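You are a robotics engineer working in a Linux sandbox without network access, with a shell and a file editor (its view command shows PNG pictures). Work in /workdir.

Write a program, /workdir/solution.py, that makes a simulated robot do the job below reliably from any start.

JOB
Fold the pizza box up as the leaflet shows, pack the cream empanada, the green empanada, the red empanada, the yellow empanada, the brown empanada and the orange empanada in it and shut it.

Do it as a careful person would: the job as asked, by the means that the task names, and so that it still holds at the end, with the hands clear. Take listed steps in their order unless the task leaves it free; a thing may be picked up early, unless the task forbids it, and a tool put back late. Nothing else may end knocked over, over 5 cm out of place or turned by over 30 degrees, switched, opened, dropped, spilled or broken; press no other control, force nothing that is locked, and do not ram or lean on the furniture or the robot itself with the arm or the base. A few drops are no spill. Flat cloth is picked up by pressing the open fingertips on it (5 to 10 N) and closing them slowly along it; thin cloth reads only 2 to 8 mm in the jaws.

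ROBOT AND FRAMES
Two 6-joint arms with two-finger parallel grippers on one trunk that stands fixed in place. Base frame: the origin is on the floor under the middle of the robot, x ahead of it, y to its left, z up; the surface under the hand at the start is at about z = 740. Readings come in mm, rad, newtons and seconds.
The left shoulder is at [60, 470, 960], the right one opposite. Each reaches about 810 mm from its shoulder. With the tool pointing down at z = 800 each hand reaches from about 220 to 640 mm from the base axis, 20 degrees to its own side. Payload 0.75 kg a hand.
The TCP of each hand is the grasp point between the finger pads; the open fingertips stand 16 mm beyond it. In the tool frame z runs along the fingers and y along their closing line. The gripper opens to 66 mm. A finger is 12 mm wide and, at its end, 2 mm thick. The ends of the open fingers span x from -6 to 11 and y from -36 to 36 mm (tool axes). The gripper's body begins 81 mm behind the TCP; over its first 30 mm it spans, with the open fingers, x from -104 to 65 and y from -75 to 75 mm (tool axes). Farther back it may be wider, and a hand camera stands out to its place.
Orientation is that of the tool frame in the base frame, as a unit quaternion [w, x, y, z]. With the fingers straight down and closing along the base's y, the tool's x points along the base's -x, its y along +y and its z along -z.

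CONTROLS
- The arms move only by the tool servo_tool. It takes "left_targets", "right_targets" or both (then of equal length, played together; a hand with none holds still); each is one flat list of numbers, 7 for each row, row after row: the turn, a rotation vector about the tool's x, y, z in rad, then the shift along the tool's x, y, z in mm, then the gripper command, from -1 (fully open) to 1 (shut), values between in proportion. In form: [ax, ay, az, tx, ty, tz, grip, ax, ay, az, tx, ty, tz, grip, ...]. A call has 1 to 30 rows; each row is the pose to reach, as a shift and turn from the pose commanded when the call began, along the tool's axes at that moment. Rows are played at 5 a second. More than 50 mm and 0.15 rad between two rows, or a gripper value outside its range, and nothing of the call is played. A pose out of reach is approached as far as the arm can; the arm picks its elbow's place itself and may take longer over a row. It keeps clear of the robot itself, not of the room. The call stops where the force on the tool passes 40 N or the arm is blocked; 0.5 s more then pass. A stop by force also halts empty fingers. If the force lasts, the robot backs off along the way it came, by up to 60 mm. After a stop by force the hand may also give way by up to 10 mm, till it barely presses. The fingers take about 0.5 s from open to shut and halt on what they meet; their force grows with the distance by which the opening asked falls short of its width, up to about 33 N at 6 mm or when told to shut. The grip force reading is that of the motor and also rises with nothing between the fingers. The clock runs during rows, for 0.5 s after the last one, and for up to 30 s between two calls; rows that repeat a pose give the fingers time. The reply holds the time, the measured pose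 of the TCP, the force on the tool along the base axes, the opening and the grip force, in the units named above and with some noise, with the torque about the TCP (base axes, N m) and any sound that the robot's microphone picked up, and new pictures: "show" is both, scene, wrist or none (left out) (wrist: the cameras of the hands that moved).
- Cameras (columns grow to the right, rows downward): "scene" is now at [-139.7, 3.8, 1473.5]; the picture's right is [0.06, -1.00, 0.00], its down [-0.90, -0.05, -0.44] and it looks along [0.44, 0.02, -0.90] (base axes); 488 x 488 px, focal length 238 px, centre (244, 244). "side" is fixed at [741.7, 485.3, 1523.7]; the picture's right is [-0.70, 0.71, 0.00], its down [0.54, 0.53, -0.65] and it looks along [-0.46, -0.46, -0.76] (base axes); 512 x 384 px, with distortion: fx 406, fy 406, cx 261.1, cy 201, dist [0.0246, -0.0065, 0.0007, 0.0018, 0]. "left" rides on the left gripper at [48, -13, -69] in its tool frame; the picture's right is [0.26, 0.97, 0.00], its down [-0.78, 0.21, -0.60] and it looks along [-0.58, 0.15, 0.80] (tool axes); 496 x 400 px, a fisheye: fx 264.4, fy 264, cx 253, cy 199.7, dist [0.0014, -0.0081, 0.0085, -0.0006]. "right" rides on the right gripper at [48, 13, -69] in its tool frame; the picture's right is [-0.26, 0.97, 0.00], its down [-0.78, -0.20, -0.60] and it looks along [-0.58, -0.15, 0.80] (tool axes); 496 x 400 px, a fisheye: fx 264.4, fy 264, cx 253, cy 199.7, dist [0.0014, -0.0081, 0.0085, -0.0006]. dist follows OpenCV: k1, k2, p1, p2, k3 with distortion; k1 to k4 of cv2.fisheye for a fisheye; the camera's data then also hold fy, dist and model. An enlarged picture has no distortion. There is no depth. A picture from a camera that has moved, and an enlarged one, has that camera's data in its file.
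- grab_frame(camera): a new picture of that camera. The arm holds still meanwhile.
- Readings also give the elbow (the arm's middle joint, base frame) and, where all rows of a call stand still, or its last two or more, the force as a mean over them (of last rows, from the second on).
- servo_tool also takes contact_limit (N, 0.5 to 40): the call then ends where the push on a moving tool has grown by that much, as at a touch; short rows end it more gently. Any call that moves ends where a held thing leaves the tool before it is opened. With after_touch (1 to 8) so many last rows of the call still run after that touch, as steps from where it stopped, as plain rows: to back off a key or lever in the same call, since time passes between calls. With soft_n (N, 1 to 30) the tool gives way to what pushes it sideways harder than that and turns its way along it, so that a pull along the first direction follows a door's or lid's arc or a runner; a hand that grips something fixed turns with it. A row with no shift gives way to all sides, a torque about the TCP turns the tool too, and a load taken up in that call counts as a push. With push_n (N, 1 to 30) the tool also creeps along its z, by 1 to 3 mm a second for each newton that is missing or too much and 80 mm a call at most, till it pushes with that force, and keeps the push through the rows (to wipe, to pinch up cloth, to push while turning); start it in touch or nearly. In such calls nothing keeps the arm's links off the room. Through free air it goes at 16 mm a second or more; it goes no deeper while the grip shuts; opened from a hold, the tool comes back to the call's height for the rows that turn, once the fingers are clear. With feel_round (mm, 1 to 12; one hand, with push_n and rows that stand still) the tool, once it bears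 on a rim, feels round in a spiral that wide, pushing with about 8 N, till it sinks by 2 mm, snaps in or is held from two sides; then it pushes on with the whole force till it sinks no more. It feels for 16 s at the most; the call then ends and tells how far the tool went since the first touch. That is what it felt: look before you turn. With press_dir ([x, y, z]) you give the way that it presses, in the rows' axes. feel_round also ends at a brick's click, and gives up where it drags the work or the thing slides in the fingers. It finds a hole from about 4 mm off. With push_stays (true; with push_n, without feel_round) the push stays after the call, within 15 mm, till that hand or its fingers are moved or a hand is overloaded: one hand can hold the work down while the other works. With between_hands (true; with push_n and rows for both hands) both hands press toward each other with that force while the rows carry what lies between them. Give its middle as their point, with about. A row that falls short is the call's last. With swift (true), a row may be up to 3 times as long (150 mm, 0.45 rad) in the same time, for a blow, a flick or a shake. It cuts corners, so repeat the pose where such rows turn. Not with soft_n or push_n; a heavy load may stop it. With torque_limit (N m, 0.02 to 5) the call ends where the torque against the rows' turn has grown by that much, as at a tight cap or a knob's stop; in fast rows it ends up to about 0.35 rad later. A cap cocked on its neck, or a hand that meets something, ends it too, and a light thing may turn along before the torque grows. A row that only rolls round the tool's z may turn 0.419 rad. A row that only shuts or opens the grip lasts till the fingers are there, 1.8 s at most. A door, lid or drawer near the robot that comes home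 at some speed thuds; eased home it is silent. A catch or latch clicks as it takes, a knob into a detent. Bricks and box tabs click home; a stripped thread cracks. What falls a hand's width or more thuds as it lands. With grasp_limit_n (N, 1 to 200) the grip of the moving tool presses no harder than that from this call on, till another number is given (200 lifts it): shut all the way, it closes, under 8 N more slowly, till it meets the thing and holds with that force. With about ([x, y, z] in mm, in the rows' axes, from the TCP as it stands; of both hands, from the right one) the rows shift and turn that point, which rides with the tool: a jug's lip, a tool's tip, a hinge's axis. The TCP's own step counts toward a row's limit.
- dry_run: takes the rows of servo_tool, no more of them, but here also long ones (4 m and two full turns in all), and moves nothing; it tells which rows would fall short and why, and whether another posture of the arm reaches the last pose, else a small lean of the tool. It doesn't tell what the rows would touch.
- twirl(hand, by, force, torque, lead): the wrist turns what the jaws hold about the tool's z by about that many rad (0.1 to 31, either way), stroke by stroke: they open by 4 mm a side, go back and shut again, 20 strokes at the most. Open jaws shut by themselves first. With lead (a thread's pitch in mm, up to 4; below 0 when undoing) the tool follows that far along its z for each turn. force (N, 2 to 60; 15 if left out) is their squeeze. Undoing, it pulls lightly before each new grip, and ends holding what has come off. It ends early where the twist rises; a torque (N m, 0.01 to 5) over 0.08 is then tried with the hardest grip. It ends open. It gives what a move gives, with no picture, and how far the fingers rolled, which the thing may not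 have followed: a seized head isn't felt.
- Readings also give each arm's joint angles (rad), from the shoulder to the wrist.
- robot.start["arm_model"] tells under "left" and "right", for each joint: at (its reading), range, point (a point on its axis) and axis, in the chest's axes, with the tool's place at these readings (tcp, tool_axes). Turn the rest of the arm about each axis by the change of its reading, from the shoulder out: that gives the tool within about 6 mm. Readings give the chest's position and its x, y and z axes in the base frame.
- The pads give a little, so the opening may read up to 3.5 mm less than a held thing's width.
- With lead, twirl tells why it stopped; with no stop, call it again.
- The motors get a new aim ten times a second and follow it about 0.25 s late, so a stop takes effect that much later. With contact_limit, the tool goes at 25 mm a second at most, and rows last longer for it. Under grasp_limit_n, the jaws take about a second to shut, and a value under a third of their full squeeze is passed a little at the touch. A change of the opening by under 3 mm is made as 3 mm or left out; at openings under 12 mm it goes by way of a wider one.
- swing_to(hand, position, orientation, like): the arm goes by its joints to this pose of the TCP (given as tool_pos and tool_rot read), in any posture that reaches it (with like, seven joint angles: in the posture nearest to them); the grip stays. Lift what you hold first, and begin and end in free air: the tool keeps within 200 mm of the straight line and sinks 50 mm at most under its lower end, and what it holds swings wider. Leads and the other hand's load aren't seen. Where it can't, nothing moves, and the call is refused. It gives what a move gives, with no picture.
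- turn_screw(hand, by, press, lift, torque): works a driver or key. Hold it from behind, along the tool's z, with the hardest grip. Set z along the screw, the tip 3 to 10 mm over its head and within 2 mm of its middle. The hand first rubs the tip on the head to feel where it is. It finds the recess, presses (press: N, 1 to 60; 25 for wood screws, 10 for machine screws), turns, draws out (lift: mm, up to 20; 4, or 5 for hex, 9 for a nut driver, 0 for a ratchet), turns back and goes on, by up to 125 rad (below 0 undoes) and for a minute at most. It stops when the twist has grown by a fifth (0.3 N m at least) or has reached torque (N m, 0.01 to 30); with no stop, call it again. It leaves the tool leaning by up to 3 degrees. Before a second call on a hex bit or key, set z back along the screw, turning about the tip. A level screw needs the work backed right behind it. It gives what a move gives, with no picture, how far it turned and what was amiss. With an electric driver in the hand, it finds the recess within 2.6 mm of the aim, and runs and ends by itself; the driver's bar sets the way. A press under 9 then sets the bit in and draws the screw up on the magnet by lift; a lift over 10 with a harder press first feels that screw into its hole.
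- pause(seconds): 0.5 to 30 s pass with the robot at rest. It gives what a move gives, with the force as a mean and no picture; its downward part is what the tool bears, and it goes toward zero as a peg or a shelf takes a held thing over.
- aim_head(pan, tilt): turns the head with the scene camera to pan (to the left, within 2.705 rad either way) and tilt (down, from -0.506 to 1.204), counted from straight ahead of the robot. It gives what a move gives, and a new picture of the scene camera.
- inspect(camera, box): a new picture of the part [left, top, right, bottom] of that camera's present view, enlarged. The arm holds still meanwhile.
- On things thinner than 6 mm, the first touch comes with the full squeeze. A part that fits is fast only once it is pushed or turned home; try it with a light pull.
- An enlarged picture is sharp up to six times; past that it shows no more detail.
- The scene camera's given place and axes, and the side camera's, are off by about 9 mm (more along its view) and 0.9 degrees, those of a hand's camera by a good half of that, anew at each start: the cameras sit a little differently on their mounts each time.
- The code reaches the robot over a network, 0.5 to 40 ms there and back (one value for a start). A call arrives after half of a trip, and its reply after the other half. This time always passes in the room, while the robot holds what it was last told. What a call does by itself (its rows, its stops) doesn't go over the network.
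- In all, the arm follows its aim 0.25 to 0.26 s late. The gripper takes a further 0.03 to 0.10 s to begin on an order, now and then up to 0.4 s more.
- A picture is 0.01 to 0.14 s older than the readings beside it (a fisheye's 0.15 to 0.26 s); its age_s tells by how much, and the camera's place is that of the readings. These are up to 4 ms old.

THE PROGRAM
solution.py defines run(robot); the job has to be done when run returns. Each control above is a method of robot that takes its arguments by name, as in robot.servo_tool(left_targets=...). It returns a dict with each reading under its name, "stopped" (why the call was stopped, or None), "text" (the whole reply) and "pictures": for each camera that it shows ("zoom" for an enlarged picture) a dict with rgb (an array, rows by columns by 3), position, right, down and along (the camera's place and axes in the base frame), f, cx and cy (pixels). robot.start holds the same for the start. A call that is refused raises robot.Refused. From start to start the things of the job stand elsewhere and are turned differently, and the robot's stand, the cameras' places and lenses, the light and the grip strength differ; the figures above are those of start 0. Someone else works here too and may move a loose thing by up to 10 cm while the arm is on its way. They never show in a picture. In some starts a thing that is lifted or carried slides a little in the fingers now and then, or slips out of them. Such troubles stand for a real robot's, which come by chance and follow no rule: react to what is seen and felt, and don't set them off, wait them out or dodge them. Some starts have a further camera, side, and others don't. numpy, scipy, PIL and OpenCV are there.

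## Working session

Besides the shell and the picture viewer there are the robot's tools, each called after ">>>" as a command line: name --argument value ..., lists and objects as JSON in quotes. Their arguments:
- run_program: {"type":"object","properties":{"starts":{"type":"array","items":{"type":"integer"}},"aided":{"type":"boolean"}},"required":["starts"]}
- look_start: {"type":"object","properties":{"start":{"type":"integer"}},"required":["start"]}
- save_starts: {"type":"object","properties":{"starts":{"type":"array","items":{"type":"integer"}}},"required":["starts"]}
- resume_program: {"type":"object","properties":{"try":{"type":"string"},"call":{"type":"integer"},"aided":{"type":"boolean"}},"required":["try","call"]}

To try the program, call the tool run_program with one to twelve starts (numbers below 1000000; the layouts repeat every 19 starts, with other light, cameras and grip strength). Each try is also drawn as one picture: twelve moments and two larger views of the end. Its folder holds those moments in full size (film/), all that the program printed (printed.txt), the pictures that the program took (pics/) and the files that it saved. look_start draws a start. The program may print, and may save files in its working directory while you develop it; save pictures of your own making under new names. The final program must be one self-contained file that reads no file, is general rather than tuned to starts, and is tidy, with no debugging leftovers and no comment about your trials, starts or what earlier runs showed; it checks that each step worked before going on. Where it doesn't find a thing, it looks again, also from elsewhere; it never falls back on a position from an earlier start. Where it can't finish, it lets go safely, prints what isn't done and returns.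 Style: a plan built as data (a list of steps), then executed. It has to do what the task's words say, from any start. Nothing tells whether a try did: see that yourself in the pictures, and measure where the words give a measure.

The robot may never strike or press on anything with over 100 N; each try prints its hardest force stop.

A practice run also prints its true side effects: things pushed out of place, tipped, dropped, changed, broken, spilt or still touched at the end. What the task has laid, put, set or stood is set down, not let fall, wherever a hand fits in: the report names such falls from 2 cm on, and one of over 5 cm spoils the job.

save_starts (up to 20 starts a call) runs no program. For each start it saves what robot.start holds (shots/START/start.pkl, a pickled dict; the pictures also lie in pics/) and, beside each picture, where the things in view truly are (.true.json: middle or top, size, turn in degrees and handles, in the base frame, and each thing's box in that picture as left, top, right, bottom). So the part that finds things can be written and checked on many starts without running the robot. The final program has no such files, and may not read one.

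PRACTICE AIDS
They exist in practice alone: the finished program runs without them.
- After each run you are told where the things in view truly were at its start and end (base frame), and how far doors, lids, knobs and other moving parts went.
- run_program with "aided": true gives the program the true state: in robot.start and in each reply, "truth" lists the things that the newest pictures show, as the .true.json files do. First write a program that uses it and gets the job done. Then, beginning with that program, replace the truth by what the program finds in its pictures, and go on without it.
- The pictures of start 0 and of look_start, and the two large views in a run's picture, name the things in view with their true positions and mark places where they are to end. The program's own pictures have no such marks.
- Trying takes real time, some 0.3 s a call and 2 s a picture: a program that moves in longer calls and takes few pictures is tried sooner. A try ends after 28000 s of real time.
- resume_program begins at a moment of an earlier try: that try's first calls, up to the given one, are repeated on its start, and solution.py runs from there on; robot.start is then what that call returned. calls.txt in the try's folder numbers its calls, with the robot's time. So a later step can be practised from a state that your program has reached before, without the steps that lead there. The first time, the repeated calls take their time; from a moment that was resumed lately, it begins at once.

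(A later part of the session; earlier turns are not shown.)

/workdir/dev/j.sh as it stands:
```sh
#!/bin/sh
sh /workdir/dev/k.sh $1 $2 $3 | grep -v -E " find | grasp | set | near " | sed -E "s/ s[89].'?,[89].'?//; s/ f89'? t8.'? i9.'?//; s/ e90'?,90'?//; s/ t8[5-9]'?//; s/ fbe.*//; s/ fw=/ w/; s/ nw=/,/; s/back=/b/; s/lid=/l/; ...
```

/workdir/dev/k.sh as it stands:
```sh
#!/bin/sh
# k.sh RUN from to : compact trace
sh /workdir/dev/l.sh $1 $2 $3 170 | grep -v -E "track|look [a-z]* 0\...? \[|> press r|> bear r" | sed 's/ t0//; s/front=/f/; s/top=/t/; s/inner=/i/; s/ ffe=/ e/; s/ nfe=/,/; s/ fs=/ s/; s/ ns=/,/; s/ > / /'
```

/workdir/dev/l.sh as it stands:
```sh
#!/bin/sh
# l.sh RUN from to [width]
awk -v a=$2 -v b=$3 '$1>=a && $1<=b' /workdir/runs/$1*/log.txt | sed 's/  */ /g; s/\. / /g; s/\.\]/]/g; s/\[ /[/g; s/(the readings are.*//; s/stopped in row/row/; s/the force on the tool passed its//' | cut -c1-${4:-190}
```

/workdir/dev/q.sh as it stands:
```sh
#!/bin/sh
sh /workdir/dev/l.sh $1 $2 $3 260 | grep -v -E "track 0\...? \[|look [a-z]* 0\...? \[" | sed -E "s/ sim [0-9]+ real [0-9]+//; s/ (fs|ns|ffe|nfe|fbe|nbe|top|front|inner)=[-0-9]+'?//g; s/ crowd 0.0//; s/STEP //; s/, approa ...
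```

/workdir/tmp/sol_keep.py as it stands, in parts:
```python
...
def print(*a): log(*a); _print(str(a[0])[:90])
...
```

```bash
cd /workdir; sh dev/j.sh 147_start76 1013 1114 | cut -c1-130; echo; for s in 68 69 72 83 92; do sh dev/j.sh 147_start$s 1000 1400 | grep -E "bring_over" | cut -c1-130; done
```

```text
1013 STEP shut the lid sim 1529 real 2676 [366 -28 0] w94,93 f49 f90 t81 i98 b19
1025 back_up l [-8 1 29] w0 g26 F[-2 3 2] [366 -34 0] t81 b19' f49' w94',93' 
1027 bring_over r [2 -436 22] w0 g25 F[0 0 1] [366 -34 0] t81 b19 f49 w94,93' 
1030 bring_over r [7 -157 109] w45 g0 F[-3 -2 2] [366 -34 0] t81 b90 l43 f49' w94,93' 
1032 bring_over r [2 -174 69] w58 g0 F[-1 -2 3] [366 -34 0] t81 b91 l64 f49' w94',93' 
1033 measure back 88/91 lid 68/64 flap 43/?
1035 hold_at r [2 -168 67] w59 g1 F[-0 0 5] [366 -34 0] t81 b90 l64' f49 w94',93' 
1036 measure back 89/90 lid 70/? flap 42/49
1038 tuck l [-12 19 107] w0 g26 F[-3 3 0] [366 -34 0] t81 b90 l66 f49 w94',93' 
1040 tuck l [-8 -16 63] w0 g26 F[-2 5 2] [366 -34 0] t81 b86 l66' f94 w94',93' 
1041 measure back 85/86 lid 76/? flap 90/94
1043 tuck l [-8 -17 51] w0 g26 F[-2 4 7] [365 -41 0] t81 b86 l66' f89 w94',93' 
1046 measure back 86/86 lid 79/? flap 96/89
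1049 measure back 88/86 lid 77/? flap 98/89 BAD
1054 measure back 88/86 lid 78/? flap 105/90 BAD
1056 tuck l [-13 41 60] w0 g26 F[3 -3 -2] [363 -45 0] t81 b88 l94 f85 w94',93' 
1057 measure back 88/88 lid 93/94 flap 59/85 BAD
1059 hold_at r [-3 -168 50] w59 g2 F[4 3 3] [359 -50 -1] t81 b88 l94 f85 w94',93' 
1060 measure back 86/88 lid 93/94 flap 82/85
1062 hold_at r [-2 -166 53] w58 g0 F[3 2 -4] [359 -50 -1] t81 b88 l94 f85 w94',93' 
1063 measure back 87/88 lid 94/94 flap 82/85
1065 hold_at r [-2 -166 63] w58 g0 F[1 2 -3] [359 -50 -1] t81 b88 l94 f85 w94',93' 
1066 measure back 87/88 lid 94/94 flap 82/85
1068 hold_at r [-4 -168 71] w58 g0 F[1 0 -3] [359 -50 -1] t81 b88 l94 f85 w94',93' 
1069 measure back 87/88 lid 94/94 flap 82/85
1069 TROUBLE the lid does not come down
1071 withdraw r [3 -202 141] w64 g0 F[-0 0 -3] [359 -50 -1] t81 b88 l94' f85 w94',93' 
1073 withdraw l [-9 96 123] w14 g0 F[3 -2 -2] [359 -50 -1] t81 b88 l94 f85 w94',93' 
1073 STEP shut the lid 1 sim 1614 real 2849 [359 -50 -1] w94,93 f85 f90 t81 i98 b88 l94
1079 measure back 90/? lid 90/? flap 77/85 BAD
1084 measure back 90/88 lid 90/94 flap 80/85
1091 back_up l [-9 1 29] w0 g26 F[-2 3 2] [358 -58 -1] t81 b88 l94 f85 w94',92' 
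1093 bring_over r [1 -192 67] w0 g26 F[-0 0 2] [358 -59 -1] t81 b88 l94' f85 w94',92' 
1095 bring_over r [-0 -203 58] w0 g26 F[-2 -2 0] [358 -59 -1] t81 b88 l94' f85 w94',92' 
1097 bring_over r [7 -169 86] w57 g0 F[-5 -8 25] [367 -71 -1] t81 b91 l91 f88 w94',92' 
1098 measure back 88/91 lid 94/91 flap 82/88
1100 hold_at r [-3 -152 86] w58 g0 F[-1 -1 0] [367 -71 -1] t81 b88 l94 f84 w94',92' 
1101 measure back 88/88 lid 94/94 flap 83/84
1103 hold_at r [-4 -152 92] w58 g0 F[0 -0 -4] [367 -71 -1] t81 b88 l94 f84 w94',92' 
1104 measure back 88/88 lid 94/94 flap 82/84
1106 hold_at r [-5 -152 101] w58 g0 F[1 -1 -3] [367 -71 -1] t81 b88 l94 f84 w94',92' 
1107 measure back 88/88 lid 94/94 flap 82/84
1109 hold_at r [-5 -152 111] w58 g0 F[-0 0 -4] [367 -71 -1] t81 b88 l94 f84 w94',92' 
1110 measure back 88/88 lid 94/94 flap 83/84
1110 TROUBLE the lid does not come down
1112 withdraw r [-6 -189 182] w63 g0 F[1 1 -2] [367 -71 -1] t81 b88 l94 f84 w94',92' 
1114 withdraw l [-25 85 73] w14 g0 F[2 -1 -4] [367 -71 -1] t81 b88 l94' f84 w94',92' 
1114 STEP shut the lid 2 sim 1662 real 2932 [367 -71 -1] w94,92 f84 f90 t81 i100 b88 l94

1055 bring_over r [-2 -434 25] w0 g17 F[1 -0 1] [363 -69 10] t84 b19 f57 w97',95 
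1058 bring_over r [4 -158 112] w45 g1 F[-3 -3 2] [363 -69 10] t84 b90 l47 f57' w97,95' 
1060 bring_over r [2 -179 70] w58 g0 F[1 -1 4] [363 -69 10] t84 b91 l47' f57 w97',95' 
1092 bring_over r [-1 -436 25] w0 g23 F[1 -0 0] [335 -146 4] b24 f52 w94,89' 
1095 bring_over r [4 -154 108] w45 g0 F[-3 -1 2] [335 -146 4] b90 l49 f52' w94,89' 
1097 bring_over r [2 -176 67] w59 g1 F[-0 -3 5] [335 -146 4] b90 l49' f52 w94',89' 
1042 bring_over r [-2 -440 25] w0 g26 F[1 -0 2] [347 -68 7] t82 b20 f50 w91',91 
1045 bring_over r [7 -154 111] w45 g0 F[-3 -2 3] [347 -68 7] t82 b90 l47 f50' w91,91' 
1047 bring_over r [5 -176 70] w58 g0 F[1 -2 3] [347 -68 7] t82 b91 l65 f50' w91',91' 
1190 bring_over r [-3 -436 28] w0 g24 F[1 -0 2] [324 -99 6] t82 b19 l-2 f53 w103,93' 
1193 bring_over r [7 -157 107] w45 g0 F[-3 -2 3] [324 -99 7] t82 b90 l44 f53' w103,93' 
1195 bring_over r [4 -178 67] w58 g0 F[0 -2 4] [324 -99 7] t82 b91 l62 f53' w103',93' 
1138 bring_over r [4 -461 18] w0 g23 F[2 -12 16] [349 -129 7] t82 b17 f48 w92',94' 
1141 bring_over r [-15 -136 109] w45 g0 F[-3 -2 3] [350 -129 7] t81 b90 l55 f48' w92',94 
1143 bring_over r [-10 -161 71] w59 g3 F[3 -7 8] [352 -128 7] t81 b91 l55' f50 w92',94' 
```

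```bash
cd /workdir; ls tmp | head -50 | tr '\n' ' '; ls pics | head -20 | tr '\n' ' '; ls runs | head -3; ls runs/001*/pics runs/002*/pics 2>/dev/null | grep png | head -20 | tr '\n' ' '
```

```text
a.png a.py all0.png all1.png avg.npy b.png b.py e.py e1.pkl e1.py e2.py e3.py e4.py e5.py e6.py e7.py e8.py e9.py f2.py f3.py f4.py fits0.pkl fits1.pkl fix.pkl k.py k1.py k2.py k3.py m.png m0.png m1.png o.py o0 o1 r_010_zoom.png r_011_zoom.png rect.py sol_keep.py t.py t2.py t_fit.py t_meas.py top.png topview.py vo.py 002_start18
003_start18
004_start18
```

```bash
cd /workdir; ls runs/002_start18/ runs/002_start18/pics runs/003_start18/pics 2>/dev/null | grep png | tr '\n' ' '; ls -d runs/*/pics | head -5; cp solution.py tmp/sol_keep.py; cat > solution.py <<'E'
def run(robot):
    robot.aim_head(pan=-.45, tilt=.75)
    robot.inspect(camera='scene', box=[190,170,310,290])
E
```

```text
film.png runs/079_start4/pics
runs/080_start4/pics
runs/081_start4/pics
runs/082_start4/pics
runs/083_start4/pics
```

>>> resume_program --try "147_start70" --call 22

```text
start 70: the program ran to its end; ended at 27 s after 2 calls; force stops 0; side effects: none; picture: runs/148_start70/film.png
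truly, at the start (base frame, mm): pizza box middle [342.0, -364.0, 741.0], turned 163.0 degrees; empanada middle [469.0, 148.0, 754.0], turned 176.0 degrees; pizza box inside top [342.0, -365.0, 743.0], turned 163.0 degrees; empanada middle [566.0, 135.0, 754.0], turned 166.0 degrees; empanada middle [458.0, 71.0, 754.0], turned 169.0 degrees; empanada middle [556.0, 57.0, 754.0], turned 179.0 degrees; empanada middle [447.0, -6.0, 754.0], turned 177.0 degrees; empanada middle [545.0, -20.0, 754.0], turned 168.0 degrees; pizza box front wall middle [380.0, -238.0, 741.0], turned to -0.0 degrees (shut 90.0, open 0.0); pizza box wall top middle [388.0, -212.0, 741.0], turned to 0.0 degrees (shut 90.0, open 0.0); baking sheet middle [507.0, 66.0, 744.0], turned 172.0 degrees; pizza box inner wall middle [395.0, -186.0, 741.0], turned to 0.0 degrees (shut 90.0, open 0.0); pizza box left front ear middle [500.0, -273.0, 741.0], turned to -0.0 degrees (shut 90.0, open 0.0); pizza box leaflet middle [618.0, -408.0, 873.0], turned -97.0 degrees; pizza box right front ear middle [260.0, -201.0, 741.0], turned to -0.0 degrees (shut 90.0, open 0.0); pizza box left side middle [462.0, -400.0, 741.0], turned to 0.0 degrees (shut 90.0, open 0.0)
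truly, at the end (base frame, mm): pizza box middle [342.0, -364.0, 741.0], turned 163.0 degrees; empanada middle [469.0, 148.0, 754.0], turned 176.0 degrees; pizza box inside top [342.0, -365.0, 743.0], turned 163.0 degrees; empanada middle [566.0, 135.0, 754.0], turned 166.0 degrees; empanada middle [458.0, 71.0, 754.0], turned 169.0 degrees; empanada middle [556.0, 57.0, 754.0], turned 179.0 degrees; empanada middle [447.0, -6.0, 754.0], turned 177.0 degrees; empanada middle [545.0, -20.0, 754.0], turned 168.0 degrees; pizza box lid middle [268.0, -609.0, 741.0], turned to 0.0 degrees (shut 90.0, open 0.0); pizza box left lid wing middle [378.0, -646.0, 741.0], turned to 0.0 degrees (shut 90.0, open 0.0); right succulent trough middle [485.0, 535.0, 798.0], turned -90.0 degrees; pizza box lid flap middle [233.0, -725.0, 741.0], turned to 0.0 degrees (shut 90.0, open 0.0); pizza box back wall middle [304.0, -489.0, 741.0], turned to -0.0 degrees (shut 90.0, open 0.0); pizza box right lid wing middle [156.0, -579.0, 741.0], turned to 0.0 degrees (shut 90.0, open 0.0); pizza box left back ear middle [425.0, -524.0, 741.0], turned to 0.0 degrees (shut 90.0, open 0.0); pizza box right back ear middle [184.0, -452.0, 741.0], turned to 0.0 degrees (shut 90.0, open 0.0)
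truly, parts that move: pizza box front wall turns from 90 (shut) to 0 (open) degrees: -0 at the start, -0 to -0 on the way, -0 at the end; pizza box wall top turns from 90 (shut) to 0 (open) degrees: 0 at the start, 0 to 0 on the way, 0 at the end; pizza box inner wall turns from 90 (shut) to 0 (open) degrees: 0 at the start, 0 to 0 on the way, 0 at the end; pizza box left front ear turns from 90 (shut) to 0 (open) degrees: -0 at the start, -0 to -0 on the way, -0 at the end; pizza box right front ear turns from 90 (shut) to 0 (open) degrees: -0 at the start, -0 to -0 on the way, -0 at the end; pizza box left side turns from 90 (shut) to 0 (open) degrees: 0 at the start, 0 to 0 on the way, 0 at the end; pizza box lid turns from 90 (shut) to 0 (open) degrees: 0 at the start, 0 to 0 on the way, 0 at the end; pizza box left lid wing turns from 90 (shut) to 0 (open) degrees: 0 at the start, 0 to 0 on the way, 0 at the end
```

```bash
cd /workdir; cp runs/148_start70/pics/*zoom.png tmp/m.png; python3 -c "
from PIL import Image
i=Image.open('tmp/m.png'); print(i.size)"
```

```text
(488, 488)
```

View /workdir/tmp/m.png

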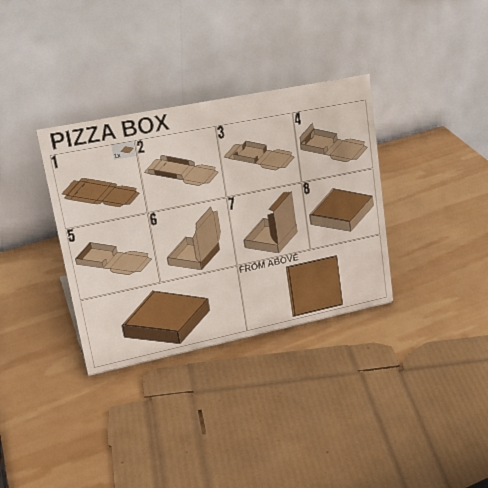

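```bash
cd /workdir; sh dev/q.sh 147_start75 890 971 150 | grep -v -E "TROUBLE|pack the"; echo; sh dev/q.sh 147_start74 840 993 150 | grep -v -E "TROUBLE|grasp| set "; sh dev/q.sh 147_start68 930 975 150 | grep -E "near|grasp|!"; sh dev/q.sh 147_start69 891 925 170 | grep -E "near|grasp|!"
```

```text
893 arranged [329.5 -184.2 6.2] strain 38.1
900 find cream 24 0.76 [448 180 750] 135 true-[13 -2 4] yaw 134 tilt 0
906 near cream left 0.80 [450 182 750] 135 true-[11 -4 4] yaw 134 tilt 0 lean 31 [-51 40 0]
911 grasp [453.1 182 758.9] w29.5 g3.7
912 ! row 4 (left hand): the held thing left the tool
918 find cream 24 0.75 [446 180 750] 135 true-[12 -3 4] yaw 135 tilt 0
924 near cream left 0.80 [448 180 750] 135 true-[10 -3 4] yaw 135 tilt 0 lean 31 [-51 40 0]
929 grasp [448.5 181.7 757 ] w31.4 g3.9
930 ! row 4 (left hand): the held thing left the tool
936 find cream 24 0.76 [442 178 750] 135 true-[12 -3 4] yaw 135 tilt 0
942 near cream left 0.78 [444 180 750] 135 true-[10 -5 4] yaw 135 tilt 0 lean 31 [-51 40 0]
947 grasp [445.1 181 756.9] w30.7 g4.7
948 ! row 3 (left hand): the held thing left the tool
954 find cream 24 0.76 [440 176 750] 135 true-[12 -3 4] yaw 136 tilt 0
960 near cream left 0.78 [442 176 750] 135 true-[10 -3 4] yaw 136 tilt 0 lean 31 [-51 40 0]
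965 grasp [445 175.2 759.7] w29.0 g3.7
966 ! row 4 (left hand): the held thing left the tool
971 END [336 -185 5] fw=92 nw=90 flap=52 back=20

841 measure back 14/17
851 measure flap 58/58 back 14/17
851 flap w2.2 g24 to 118 w1.9 g24 F[-3 0 2] => 58 [469 -174 4] fw=92 nw=92 flap=58 back=17 lid=-2
851 raise the back wall [469 -174 4] fw=92 nw=92 flap=58 back=17 lid=-2
851 arranged [465.4 -173.3 3.6] strain 0.0
855 measure back 14/17
866 measure back 24/24
866 slide the box to the sheet [468 -175 4] fw=92 nw=92 flap=57 back=24
878 arranged [342.3 -74.9 3.6] strain 2.4 crowd 0.4
882 pack the cream empanada [346 -76 4] fw=92 nw=92 flap=57 back=24
885 find cream 24 0.80 [473 99 750] 245 true-[5 1 4] yaw 249 tilt 0
891 near cream left 0.49 [475 93 750] 245 true-[3 7 4] yaw 249 tilt 0 lean 30 [51 -44 0]
908 find cream 24 0.43 [399.9 -113.6 750 ] 275 true-[5.1 0.6 3 ] yaw 276 tilt 0
909 pack the green empanada [349 -75 3] fw=92 nw=92 flap=57 back=24
910 find green 24 0.78 [515 187 750] 235 true-[5 2 4] yaw 239 tilt 0
916 near green left 0.34 [521 189 750] 240 true-[-1 0 4] yaw 239 tilt 0 lean 20 [-51 -44 0]
932 find green 24 0.63 [302.9 -120.9 750 ] 275 true-[3.1 -0.1 3 ] yaw 276 tilt 0
933 pack the red empanada [349 -75 3] fw=92 nw=92 flap=57 back=24
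934 find red 24 0.76 [543 65 750] 240 true-[5 1 4] yaw 242 tilt 0
940 near red left 0.52 [547 65 750] 245 true-[1 1 4] yaw 242 tilt 0 lean 21 [0 -44 0]
956 find red 24 0.60 [349.7 -119.8 750 ] 260 true-[5.3 -1.2 3 ] yaw 260 tilt 0
957 pack the yellow empanada [349 -75 3] fw=92 nw=92 flap=57 back=24
958 find yellow 24 0.71 [585 155 750] 250 true-[6 0 4] yaw 252 tilt 0
964 near yellow left 0.53 [589 155 750] 255 true-[2 0 4] yaw 252 tilt 0 lean 12 [51 40 0]
980 find yellow 24 0.57 [391.2 -35 750 ] 265 true-[5.8 -1 3 ] yaw 264 tilt 0
981 pack the brown empanada [345 -75 4] fw=92 nw=92 flap=57 back=24
982 find brown 24 0.74 [613 31 750] 245 true-[5 1 4] yaw 249 tilt 0
983 pack the brown empanada 1 [345 -75 4] fw=92 nw=92 flap=57 back=24
985 find brown 24 0.74 [613 31 750] 245 true-[5 1 4] yaw 249 tilt 0
986 pack the brown empanada 2 [345 -75 4] fw=92 nw=92 flap=57 back=24
988 find brown 24 0.74 [613 31 750] 245 true-[5 1 4] yaw 249 tilt 0
989 pack the brown empanada 3 [345 -75 4] fw=92 nw=92 flap=57 back=24
991 find brown 24 0.74 [613 31 750] 245 true-[5 1 4] yaw 249 tilt 0
992 Stopped, because the brown empanada is out of reach Not done: pack the brown empanada; pack the orange empanada; count the empanadas; shut the lid
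993 END [345 -75 4] fw=92 nw=92 flap=57 back=24
940 near yellow left 0.65 [471 163 750] 50 true-[5 0 4] yaw 50 tilt 0 lean 10 [51 40 0]
946 grasp [469.3 163.1 743.5] w0.0 g1.9
959 near yellow left 0.70 [539 161 750] 35 true-[5 0 4] yaw 34 tilt 0 lean 10 [51 40 0]
965 grasp [538.2 165.2 744.6] w34.8 g3.4
900 near cream right 0.47 [543 38 750] 345 true-[-3 2 4] yaw 357 tilt 0 lean 42 [51 -44 0]
902 ! right hand out of reach: row 1 (row 1: joint 2 at its end ; short by 11.0 mm and 0.017 rad)
903 ! right hand out of reach: row 2 (row 2: joint 2 at its end ; short by 9.0 mm and 0.017 rad)
905 grasp [539.7 36.2 748 ] w34.5 g4.1
924 near green right 0.72 [451 34 750] 340 true-[5 -2 4] yaw 343 tilt 0 lean 31 [-51 -44 0]
```

```bash
cd /workdir; cat > solution.py <<'E'
import numpy as np
def run(robot):
    robot.grab_frame(camera='left')
    p=robot.grab_frame(camera='scene')['pictures']['scene']
    d=np.array([455,178,750])-p['position']; u=p['cx']+p['f']*(d@p['right'])/(d@p['along']); v=p['cy']+p['f']*(d@p['down'])/(d@p['along'])
    robot.inspect(camera='scene', box=[int(u-40),int(v-40),int(u+40),int(v+40)])
E
sed -n '/^def half_moon/,/^class Table/p' src/b_see.py
```

```text
def half_moon(points, way):
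    """How deep these points, counted from an empanada's middle, lie within its outline."""
    u, v, _ = np.moveaxis(points @ rz(way), -1, 0)
    return np.minimum(v + 20.5, 38.5 - np.hypot(u, v + 17))


def spot(view, colour, near, within):
    """The best half moon of this colour about a place: how well it fits, its middle and the way of its straight edge."""
    span = np.arange(-within - 48, within + 49, 2)
    places = grid(near[0] + span, near[1] + span, TABLE + 10)
    alike = np.exp(-(((view.sample(view.tones, places) - COLOURS[colour]) * (.35, 1, 1)) ** 2).sum(2) / .035).astype(np.float32)
    best = (-1, near, 0)
    for way in range(0, 360, 5):
        depth = half_moon(grid(*[np.arange(-48, 49, 2)] * 2, 0), way)
        inside, ring = np.clip(depth, 0, 2), np.clip(4 - np.abs(depth + 4), 0, 2)
        scores = cv2.matchTemplate(alike, (inside / inside.sum() - ring / ring.sum()).astype(np.float32), cv2.TM_CCORR)
        if scores.max() > best[0]:
            best = (scores.max(), places[24:, 24:][np.unravel_index(scores.argmax(), scores.shape)], way)
    return best


class Table:
```

>>> resume_program --try "147_start75" --call 909

```text
start 75: the program ran to its end; ended at 1380 s after 3 calls; force stops 0; side effects: pz sheet is still touched; picture: runs/149_start75/film.png
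truly, at the start (base frame, mm): pizza box middle [383.0, -314.0, 741.0], turned 170.0 degrees; empanada middle [460.0, 176.0, 754.0], turned 135.0 degrees; pizza box inside top [383.0, -316.0, 743.0], turned 170.0 degrees; empanada middle [524.0, 101.0, 754.0], turned 125.0 degrees; empanada middle [401.0, 126.0, 754.0], turned 128.0 degrees; empanada middle [465.0, 50.0, 754.0], turned 138.0 degrees; empanada middle [341.0, 75.0, 754.0], turned 136.0 degrees; empanada middle [405.0, 0.0, 754.0], turned 127.0 degrees; baking sheet middle [434.0, 89.0, 744.0], turned 131.0 degrees; pizza box front wall middle [405.0, -185.0, 741.0], turned to -0.0 degrees (shut 90.0, open 0.0); pizza box wall top middle [410.0, -158.0, 741.0], turned to 0.0 degrees (shut 90.0, open 0.0); pizza box inner wall middle [414.0, -132.0, 741.0], turned to 0.0 degrees (shut 90.0, open 0.0); pizza box left front ear middle [529.0, -205.0, 741.0], turned to -0.0 degrees (shut 90.0, open 0.0); pizza box left side middle [507.0, -336.0, 741.0], turned to 0.0 degrees (shut 90.0, open 0.0); pizza box right front ear middle [282.0, -162.0, 741.0], turned to -0.0 degrees (shut 90.0, open 0.0); pizza box right side middle [259.0, -293.0, 741.0], turned to 0.0 degrees (shut 90.0, open 0.0)
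truly, at the end (base frame, mm): pizza box middle [336.0, -185.0, 741.0], turned -175.0 degrees; empanada middle [461.0, 178.0, 754.0], turned 134.0 degrees; pizza box inside top [336.0, -186.0, 743.0], turned -175.0 degrees; empanada middle [524.0, 103.0, 754.0], turned 124.0 degrees; empanada middle [401.0, 128.0, 754.0], turned 127.0 degrees; empanada middle [465.0, 52.0, 754.0], turned 137.0 degrees; empanada middle [342.0, 77.0, 754.0], turned 135.0 degrees; empanada middle [405.0, 2.0, 754.0], turned 126.0 degrees; baking sheet middle [434.0, 91.0, 744.0], turned 130.0 degrees; pizza box lid flap middle [368.0, -535.0, 838.0], turned to 52.4 degrees (shut 90.0, open 0.0); pizza box left front ear middle [398.0, -75.0, 765.0], turned to 89.6 degrees (shut 90.0, open 0.0); pizza box front wall middle [326.0, -78.0, 766.0], turned to 89.4 degrees (shut 90.0, open 0.0); pizza box wall top middle [326.0, -82.0, 790.0], turned to 88.3 degrees (shut 90.0, open 0.0); pizza box inner wall middle [326.0, -85.0, 766.0], turned to 90.9 degrees (shut 90.0, open 0.0); pizza box right lid wing middle [262.0, -439.0, 808.0], turned to 90.1 degrees (shut 90.0, open 0.0); pizza box lid middle [359.0, -432.0, 789.0], turned to -1.8 degrees (shut 90.0, open 0.0)
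truly, parts that move: pizza box front wall turns from 90 (shut) to 0 (open) degrees: -0 at the start, -7.8 to 90.6 on the way, 89.4 at the end; pizza box wall top turns from 90 (shut) to 0 (open) degrees: 0 at the start, -0.2 to 89.8 on the way, 88.3 at the end; pizza box inner wall turns from 90 (shut) to 0 (open) degrees: 0 at the start, 0 to 126.1 on the way, 90.9 at the end; pizza box left front ear turns from 90 (shut) to 0 (open) degrees: -0 at the start, -77 to 138.6 on the way, 89.6 at the end; pizza box left side turns from 90 (shut) to 0 (open) degrees: 0 at the start, -0.1 to 160.2 on the way, 90.7 at the end; pizza box right front ear turns from 90 (shut) to 0 (open) degrees: -0 at the start, -29.3 to 140.7 on the way, 89.6 at the end; pizza box right side turns from 90 (shut) to 0 (open) degrees: 0 at the start, -0.1 to 148.4 on the way, 89.1 at the end; pizza box lid turns from 90 (shut) to 0 (open) degrees: 0 at the start, -3.7 to 5.5 on the way, -1.8 at the end
```

```bash
cd /workdir; wc -l src/*; cat dev/ed.py; cat dev/hooks.py; cat src/g_plan.py
```

```text
  345 src/a_arm.py
  279 src/b_see.py
  293 src/c_box.py
  298 src/d_fold.py
  439 src/e_lock.py
  165 src/f_pack.py
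   82 src/g_plan.py
 1901 total
def sub(f,a,b,n=1):
    f='/workdir/'+f; s=open(f).read(); assert s.count(a)>=1,(f,a); open(f,'w').write(s.replace(a,b) if n==0 else s.replace(a,b,n))
def between(f,a,b,new):
    f='/workdir/'+f; s=open(f).read(); i=s.index(a); j=s.index(b,i) if b else len(s); open(f,'w').write(s[:i]+new+s[j:])
A,B,C,D,E,F,G,H='src/a_arm.py','src/b_see.py','src/c_box.py','src/d_fold.py','src/e_lock.py','src/f_pack.py','src/g_plan.py','dev/hooks.py'

# ---- development hooks
import pickle, os, time, sys, traceback
np.set_printoptions(precision=1, suppress=True, linewidth=220)
TRUE = {'far side': 'left side', 'near side': 'right side', 'far wing': 'left lid wing', 'near wing': 'right lid wing', 'flap': 'lid flap', 'front': 'front wall', 'top': 'wall top', 'inner': 'inner wall', 'back': 'back wall', 'lid': 'lid',
        'far front ear': 'left front ear', 'near front ear': 'right front ear', 'far back ear': 'left back ear', 'near back ear': 'right back ear'}
LOG, T0, TRACE, FALLBACK, LIMIT, RIG, BOX, TROUBLES = open('log.txt', 'w'), time.time(), (), False, 5000, None, None, []
_print = print
def log(*a):
    if a[0] == 'TROUBLE': TROUBLES.append('%s:%s' % (STEP, str(a[1])[:40]))
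    _print(RIG and RIG.n, *a, file=LOG, flush=True)
def print(*a): log(*a); _print(str(a[0])[:90])
class Enough(BaseException): pass
def short(k): return ''.join(w[0] for w in k.split()) if ' ' in k else k
_init, _call = Rig.__init__, Rig.call
def _note(s, r):
    s.n += 1
    if s.n:
        for l in r['text'].split('\n'):
            if not l.startswith(('time:', 'left_', 'right_', 'chest', 'head pan', 'right joints allow', 'left joints allow', 'stops so far', 'a new picture')) and 'right_tool_pos' in r and l.strip(): log('   !', l[:150])
    for t in r.get('truth') or []: s.truth[t['name']] = dict(t, n=s.n)
    if r.get('truth'): s.things = r['truth']
    for k, p in (r.get('pictures') or {}).items(): p['file'] = '%03d_%s' % (s.n, k); s.n and _print(p['file'], file=open('pics.txt', 'a'))
    return r
def _rig_init(s, robot):
    global RIG
    if 'arm_model' not in robot.start: robot.start['arm_model'] = pickle.load(open('/workdir/shots/0/start.pkl', 'rb'))['arm_model']
    RIG = s; s.n = -1; s.truth = {}; s.things = []; _note(s, robot.start); _init(s, robot)
Rig.__init__ = _rig_init
def _timed_call(s, tool, **k):
    if time.time() - T0 > LIMIT: raise Enough('time')
    try: return _note(s, _call(s, tool, **k))
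    except s.robot.Refused as e: s.n += 1; log('   ! refused', tool, str(e)[:200]); raise
Rig.call = _timed_call
def truesite():
    b = RIG.truth['pizza box']; return Site(vec(*b['centre'][:2], 743), rz(b['yaw'] - 180))
def trueangle(name, age=3):
    t = RIG.truth.get('pizza box ' + TRUE[name])
    if t and t['n'] >= RIG.n - age: return t['now']
    t = RIG.truth.get('pizza box lid')
    if name == 'back' and t and t['n'] >= RIG.n - age:
        c = truesite().local(vec(*t['centre'])) - FRONT
        return min(np.arange(-4, 100, 1.), key=lambda b: norm(on_panel({'back': b, 'lid': t['now']}, 'lid', -256.5, -1.5) - c[1:]))
def brief(keys=TRUE, age=3):
    b = RIG.truth.get('pizza box')
    if b is None: return ''
    out = '[%d %d %d t%d%s]' % (*b['centre'][:2], b['yaw'] % 360 - 180, b['tilt'], '' if b['n'] >= RIG.n - age else "'")
    for k in keys:
        a, t = trueangle(k, age), RIG.truth.get('pizza box ' + TRUE[k])
        if a is not None and abs(a) > 2: out += ' %s=%.0f' % (short(k), a)
        elif a is None and t and abs(t['now']) > 2: out += " %s=%.0f'" % (short(k), t['now'])
    return out
def nearest(p):
    es = [t for t in RIG.things if t['name'] == 'empanada']
    if not es: return ''
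    t = min(es, key=lambda t: norm(vec(*t['centre']) - p)); return 'true-%s yaw %.0f tilt %.0f' % (vec(*t['centre']) - p, t['yaw'] % 360, t['tilt'])
def _rec(k): return (k.view.camera['file'], k.view.p, k.view.R, k.c, k.B, k.angles)
_fit, _measure, _track, _look, _go, _arrange = Box.fit, Box.measure, Box.track, Box.look, Arm.go, arrange
RECS = open('recs.pkl', 'wb')
def fit(s, view, c, B, pivot, spread, count, **g):
    k = s.lastfit = _fit(s, view, c, B, pivot, spread, count, **g)
    pickle.dump(('fit', RIG.n, _rec(k), (c, B, pivot, spread, count), dict(s.angles), dict(s.doubts), RIG.truth.get('pizza box'), {n: trueangle(n) for n in TRUE if n != 'back'}), RECS); return k
def measure(s, *ks, **o):
    d = dict(s.doubts); _measure(s, *ks, **o); T = {n: trueangle(n, 0 if 'shut' in STEP else 3) for n in d}
    if d:
        pickle.dump(('measure', RIG.n, [_rec(k) for k in ks], d, T, dict(s.angles)), RECS); RECS.flush()
        log('   measure', *['%s %.0f/%s' % (short(n), s.angles[n], '?' if T[n] is None else '%.0f%s' % (T[n], ' BAD' * int(abs(T[n] - s.angles[n]) > 7 and n not in ('top', 'inner')))) for n in d])
    for n in d:
        if FALLBACK and T[n] is not None and abs(T[n] - s.angles[n]) > 7 and n not in ('top', 'inner'): s.angles[n] = T[n]
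def track(s, *a, **k):
    r = _track(s, *a, **k); e = ''
    if RIG.truth.get('pizza box', {}).get('n') == RIG.n: e = '%s %.1f' % ((s.site.origin - truesite().origin)[:2], bearing((truesite().axes.T @ s.site.axes)[:, 0]))
    log('   track %.2f' % s.lastfit.match(), 'WEAK' * (not r), np.round(s.site.origin[:2]), '%.0f' % bearing(s.site.axes[:, 0]), 'err', e); return r
def look(s, arm, *a, **k):
    r = _look(s, arm, *a, **k); log('   look', arm.name, '%.2f' % s.lastfit.match(), 'WEAK' * (not r), arm.error[:3], np.degrees(arm.error[3:])); return r
def go(s, *a, **k):
    r = _go(s, *a, **k); f = sys._getframe(1); name = f.f_code.co_name
    if any(t in STEP for t in TRACE) and ARRANGED and name not in ('travel', 'touch'):
        RIG.call('inspect', camera='scene', box=TRACEBOX); site = BOX.site_for(s).sub(FRONT)
        keys = [k for k in TRUE if k in STEP or k == STEP.split()[2] + ' side'] if 'ear in' in STEP else ('front', 'top', 'inner', 'far front ear', 'near front ear', 'far side', 'near side') if 'front wall' in STEP or 'inner' in STEP else ('top', 'back', 'lid', 'flap', 'far wing', 'near wing')
        log('      >', name, s.name[0], np.round(site.local(s.now().tip(getattr(f.f_locals.get('self'), 'inner', 1 if s.name == 'left' or 'front wall' not in STEP else -1)))), 'w%.0f g%.0f F%s' % (s.now().w, s.grip(), np.round(s.force())) + ' q%.1f' % s.joints()[4] * int(s.joints()[4] < .3), brief(keys, 0), 'STOP' * bool(r))
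    return r
def arrange(box, needs):
    global ARRANGED
    ARRANGED = False; _arrange(box, needs); ARRANGED = True; _box(box)
    here = vec(*box.site.origin[:2], bearing(box.site.axes[:, 0]))[None]; _dump(box); log('arranged', here[0], 'strain %.1f crowd %.1f' % (strain(box, here, needs[0])[0], crowding(box, here)[0]))
def _box(box):
    global TRACEBOX
    u = View(box.head.picture, box.head.shift, box.head.Q).pixels(box.site.world((0, 70, 30) if 'front wall' in STEP else (0, -60, 60))); h = 42 if 'front wall' in STEP else 70; TRACEBOX = [int(v) for v in (*u - h, *u + h)]
Box.fit, Box.measure, Box.track, Box.look, Arm.go = fit, measure, track, look, go
def _plain(v):
    if isinstance(v, (Pose, Site, Table)): return ('#', type(v).__name__, {k: _plain(x) for k, x in vars(v).items()})
    if isinstance(v, (list, tuple)): return type(v)(_plain(x) for x in v)
    if isinstance(v, dict): return {k: _plain(x) for k, x in v.items()}
    return v
def _back(v):
    if isinstance(v, tuple) and len(v) == 3 and isinstance(v[0], str) and v[0] == '#':
        o = object.__new__(globals()[v[1]]); vars(o).update(_back(v[2])); return o
    if isinstance(v, (list, tuple)): return type(v)(_back(x) for x in v)
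    if isinstance(v, dict): return {k: _back(x) for k, x in v.items()}
    return v
STEP, ARRANGED, RESUME, TRACEBOX = '', True, None, None
def begin(box, step, attempt):
    global STEP, BOX, ARRANGED
    STEP, BOX, ARRANGED = step.name, box, True; _box(box); _dump(box)
    log('STEP', step.name, attempt or '', 'sim %.0f real %.0f' % (RIG.last['time'], time.time() - T0), brief(age=9999))
def _dump(box):
    pickle.dump([_plain({k: v for k, v in vars(o).items() if k not in ('rig', 'head', 'lastfit', 'robot', 'arms', 'left', 'right', 'last')}) for o in (RIG, RIG.left, RIG.right, box, box.head)], open(f'state_{RIG.n}.pkl', 'wb'))
_box_init = Box.__init__
def _box_start(s, rig):
    if not RESUME: return _box_init(s, rig)
    s.rig, s.head = rig, object.__new__(Head); s.head.rig = rig
    for o, p in zip((rig, rig.left, rig.right, s, s.head), pickle.load(open('/workdir/runs/%s/state_%d.pkl' % RESUME, 'rb'))): vars(o).update(_back(p))
Box.__init__ = _box_start
def finish(box):
    box.head.zoom(box.site.world((0, -30, 30)), 200); log('END sim %.0f real %.0f' % (RIG.last['time'], time.time() - T0), brief())
def only(*keys): PLAN[:] = [s for k in keys for s in PLAN if k in s.name]
def between(a, b=None):
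    names = [s.name for s in PLAN]; i = lambda k: next(j for j, n in enumerate(names) if k in n); PLAN[:] = PLAN[i(a):b and i(b) + 1]
def setup(robot): pass
def once():
    act = PLAN[-1].act
    def just_once(box, *a):
        try: act(box, *a)
        except Stuck as e: log('TROUBLE', e); finish(box); raise Enough('once')
    PLAN[-1] = PLAN[-1]._replace(act=just_once); PLAN.append(Step('the end now', None, lambda box: None))
_run = run
def run(robot):
    setup(robot)
    try: _run(robot)
    except Enough as e: log('ENOUGH', e); _print('enough at', STEP)
    except Exception: log(traceback.format_exc()); _print('CRASH', traceback.format_exc()[-70:].strip())
    _print(len(TROUBLES), 'troubles')


# ---------------------------------------------------------------- the plan

Step = collections.namedtuple('Step', 'name need act arguments', defaults=[()])

AT_FRONT = [(-45, 135), (-10, 115)]
AT_LID = [(-60, -370), (70, -370)]


def side_steps(side, end, beyond, nearest):
    """The long crease is too stiff to start from flat, so the side is first lifted by a raised ear."""
    ear, corner, edge = (vec(*FLAPS[f'{side} {part}'][2]) for part in (f'{end} ear', 'corner', 'side'))
    out = np.sign(edge) * (1, 0)
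    need = Need([corner + beyond * out, edge + beyond * out], clear=[(-out[0] * u, v) for u, v in ((135, 160), (147, -200), (147, -340))],
                firm=[corner + 9 * out, edge + 9 * out, ear * (1, 1.07)], nearest=nearest)
    return [Step(f'lift the {side} {end} ear', need, fold, (f'{side} {end} ear', 12)),
            Step(f'start the {side} side', need, fold, (f'{side} corner', 9)),
            Step(f'raise the {side} side', need, fold, (f'{side} side', 82, 165))]


def wing_steps(side, e, wrist):
    flat = Need([(e * 180, v) for v in (-315, -275)], clear=[(-e * 128, v) for v in (100, -100, -350)], firm=[(e * 100, -295)],
                nearest=350 + 110 * e)
    return [Step(f'bend the {side} wing up', Need([(e * 160, -310), wrist]), bend, (f'{side} wing', 28, 112)),
            Step(f'fold the {side} wing in', flat, fold, (f'{side} wing', 87, 180))]


PLAN = [
    Step('find the blank', None, survey),
    Step('draw the blank clear of the sheet', None, free_blank),
    Step('make room beside the sheet', None, nudge_sheet),
    *side_steps('far', 'back', 9, 440),
    *side_steps('near', 'front', 19, 240),
    Step('turn the near front ear in', Need([(-148, 65)], nearest=270), turn_in, (Ear, 'near front ear', 62)),
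    Step('turn the near back ear in', Need([(-148, -65)], nearest=290), turn_in, (Ear, 'near back ear', 56)),
    Step('turn the far back ear in', Need([(148, -65)]), turn_in, (Ear, 'far back ear', 56)),
    Step('turn the far front ear in', Need([(148, 65)]), turn_in, (Ear, 'far front ear', 62)),
    Step('crease the inner wall', Need([(-20, 218), (20, 218), (140, -30)], [(-20, 205), (20, 205), (0, 170)]), crease_inner),
    Step('fold the inner wall up', Need([(-20, 218), (20, 218)]), fold, ('inner', 62, 135)),
    Step('raise the front wall', Need([(70, 10), (-70, 10)], [(-20, 195), (20, 195), (0, 150)]), raise_front),
    Step('roll the front wall over', Need([(130, 70), (-70, 0)], AT_FRONT, firm=[(-72, 105), (-72, 0)]), roll_over),
    Step('tuck the far back ear in', Need([(135, -86), (-50, -86)]), turn_in, (Tuck, 'far back ear', 84)),
    Step('tuck the near back ear in', Need([(-110, -86), (70, -86)]), turn_in, (Tuck, 'near back ear', 84)),
    Step('bend the back wall up', Need([(-60, -140), (70, -140)], AT_FRONT + [(-10, 10)]), tip_tray),
    *wing_steps('far', 1, (215, -465)),
    *wing_steps('near', -1, (-190, -400)),
    Step('fold the flap in', Need([*AT_LID, (0, -490)]), bend, ('flap', 46, 118)),
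    Step('raise the back wall', Need([*AT_LID, (0, -490), (0, 0)]), raise_back),
    Step('slide the box to the sheet', Need([(-90, -60), (-90, 60), (70, -60), *AT_LID], AT_FRONT + [(0, -44)], stretch=.25), Box.search),
    *(Step(f'pack the {colour} empanada', None, pack, (colour,)) for colour in COLOURS),
    Step('count the empanadas', None, count),
    Step('shut the lid', None, shut),
]
TRIES = 4


def run(robot):
    rig = Rig(robot)
    box = Box(rig)
    for number, step in enumerate(PLAN):
        for attempt in range(TRIES):
            try:
                begin(box, step, attempt)  # DEV
                if attempt and box.table:
                    box.search()
                if step.need:
                    arrange(box, [later.need for later in PLAN[number:] if later.need])
                step.act(box, *step.arguments)
                break
            except (Stuck, robot.Refused) as trouble:
                reason = trouble
                log('TROUBLE', trouble)  # DEV
                for arm in rig.arms[::-1]:
                    arm.withdraw()
        else:
            print(f'Stopped, because {reason}. Not done: ' + '; '.join(step.name for step in PLAN[number:]) + '.')
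            break
    for arm in rig.arms:
        with contextlib.suppress(Stuck, robot.Refused):
            arm.park()
    finish(box)  # DEV
```

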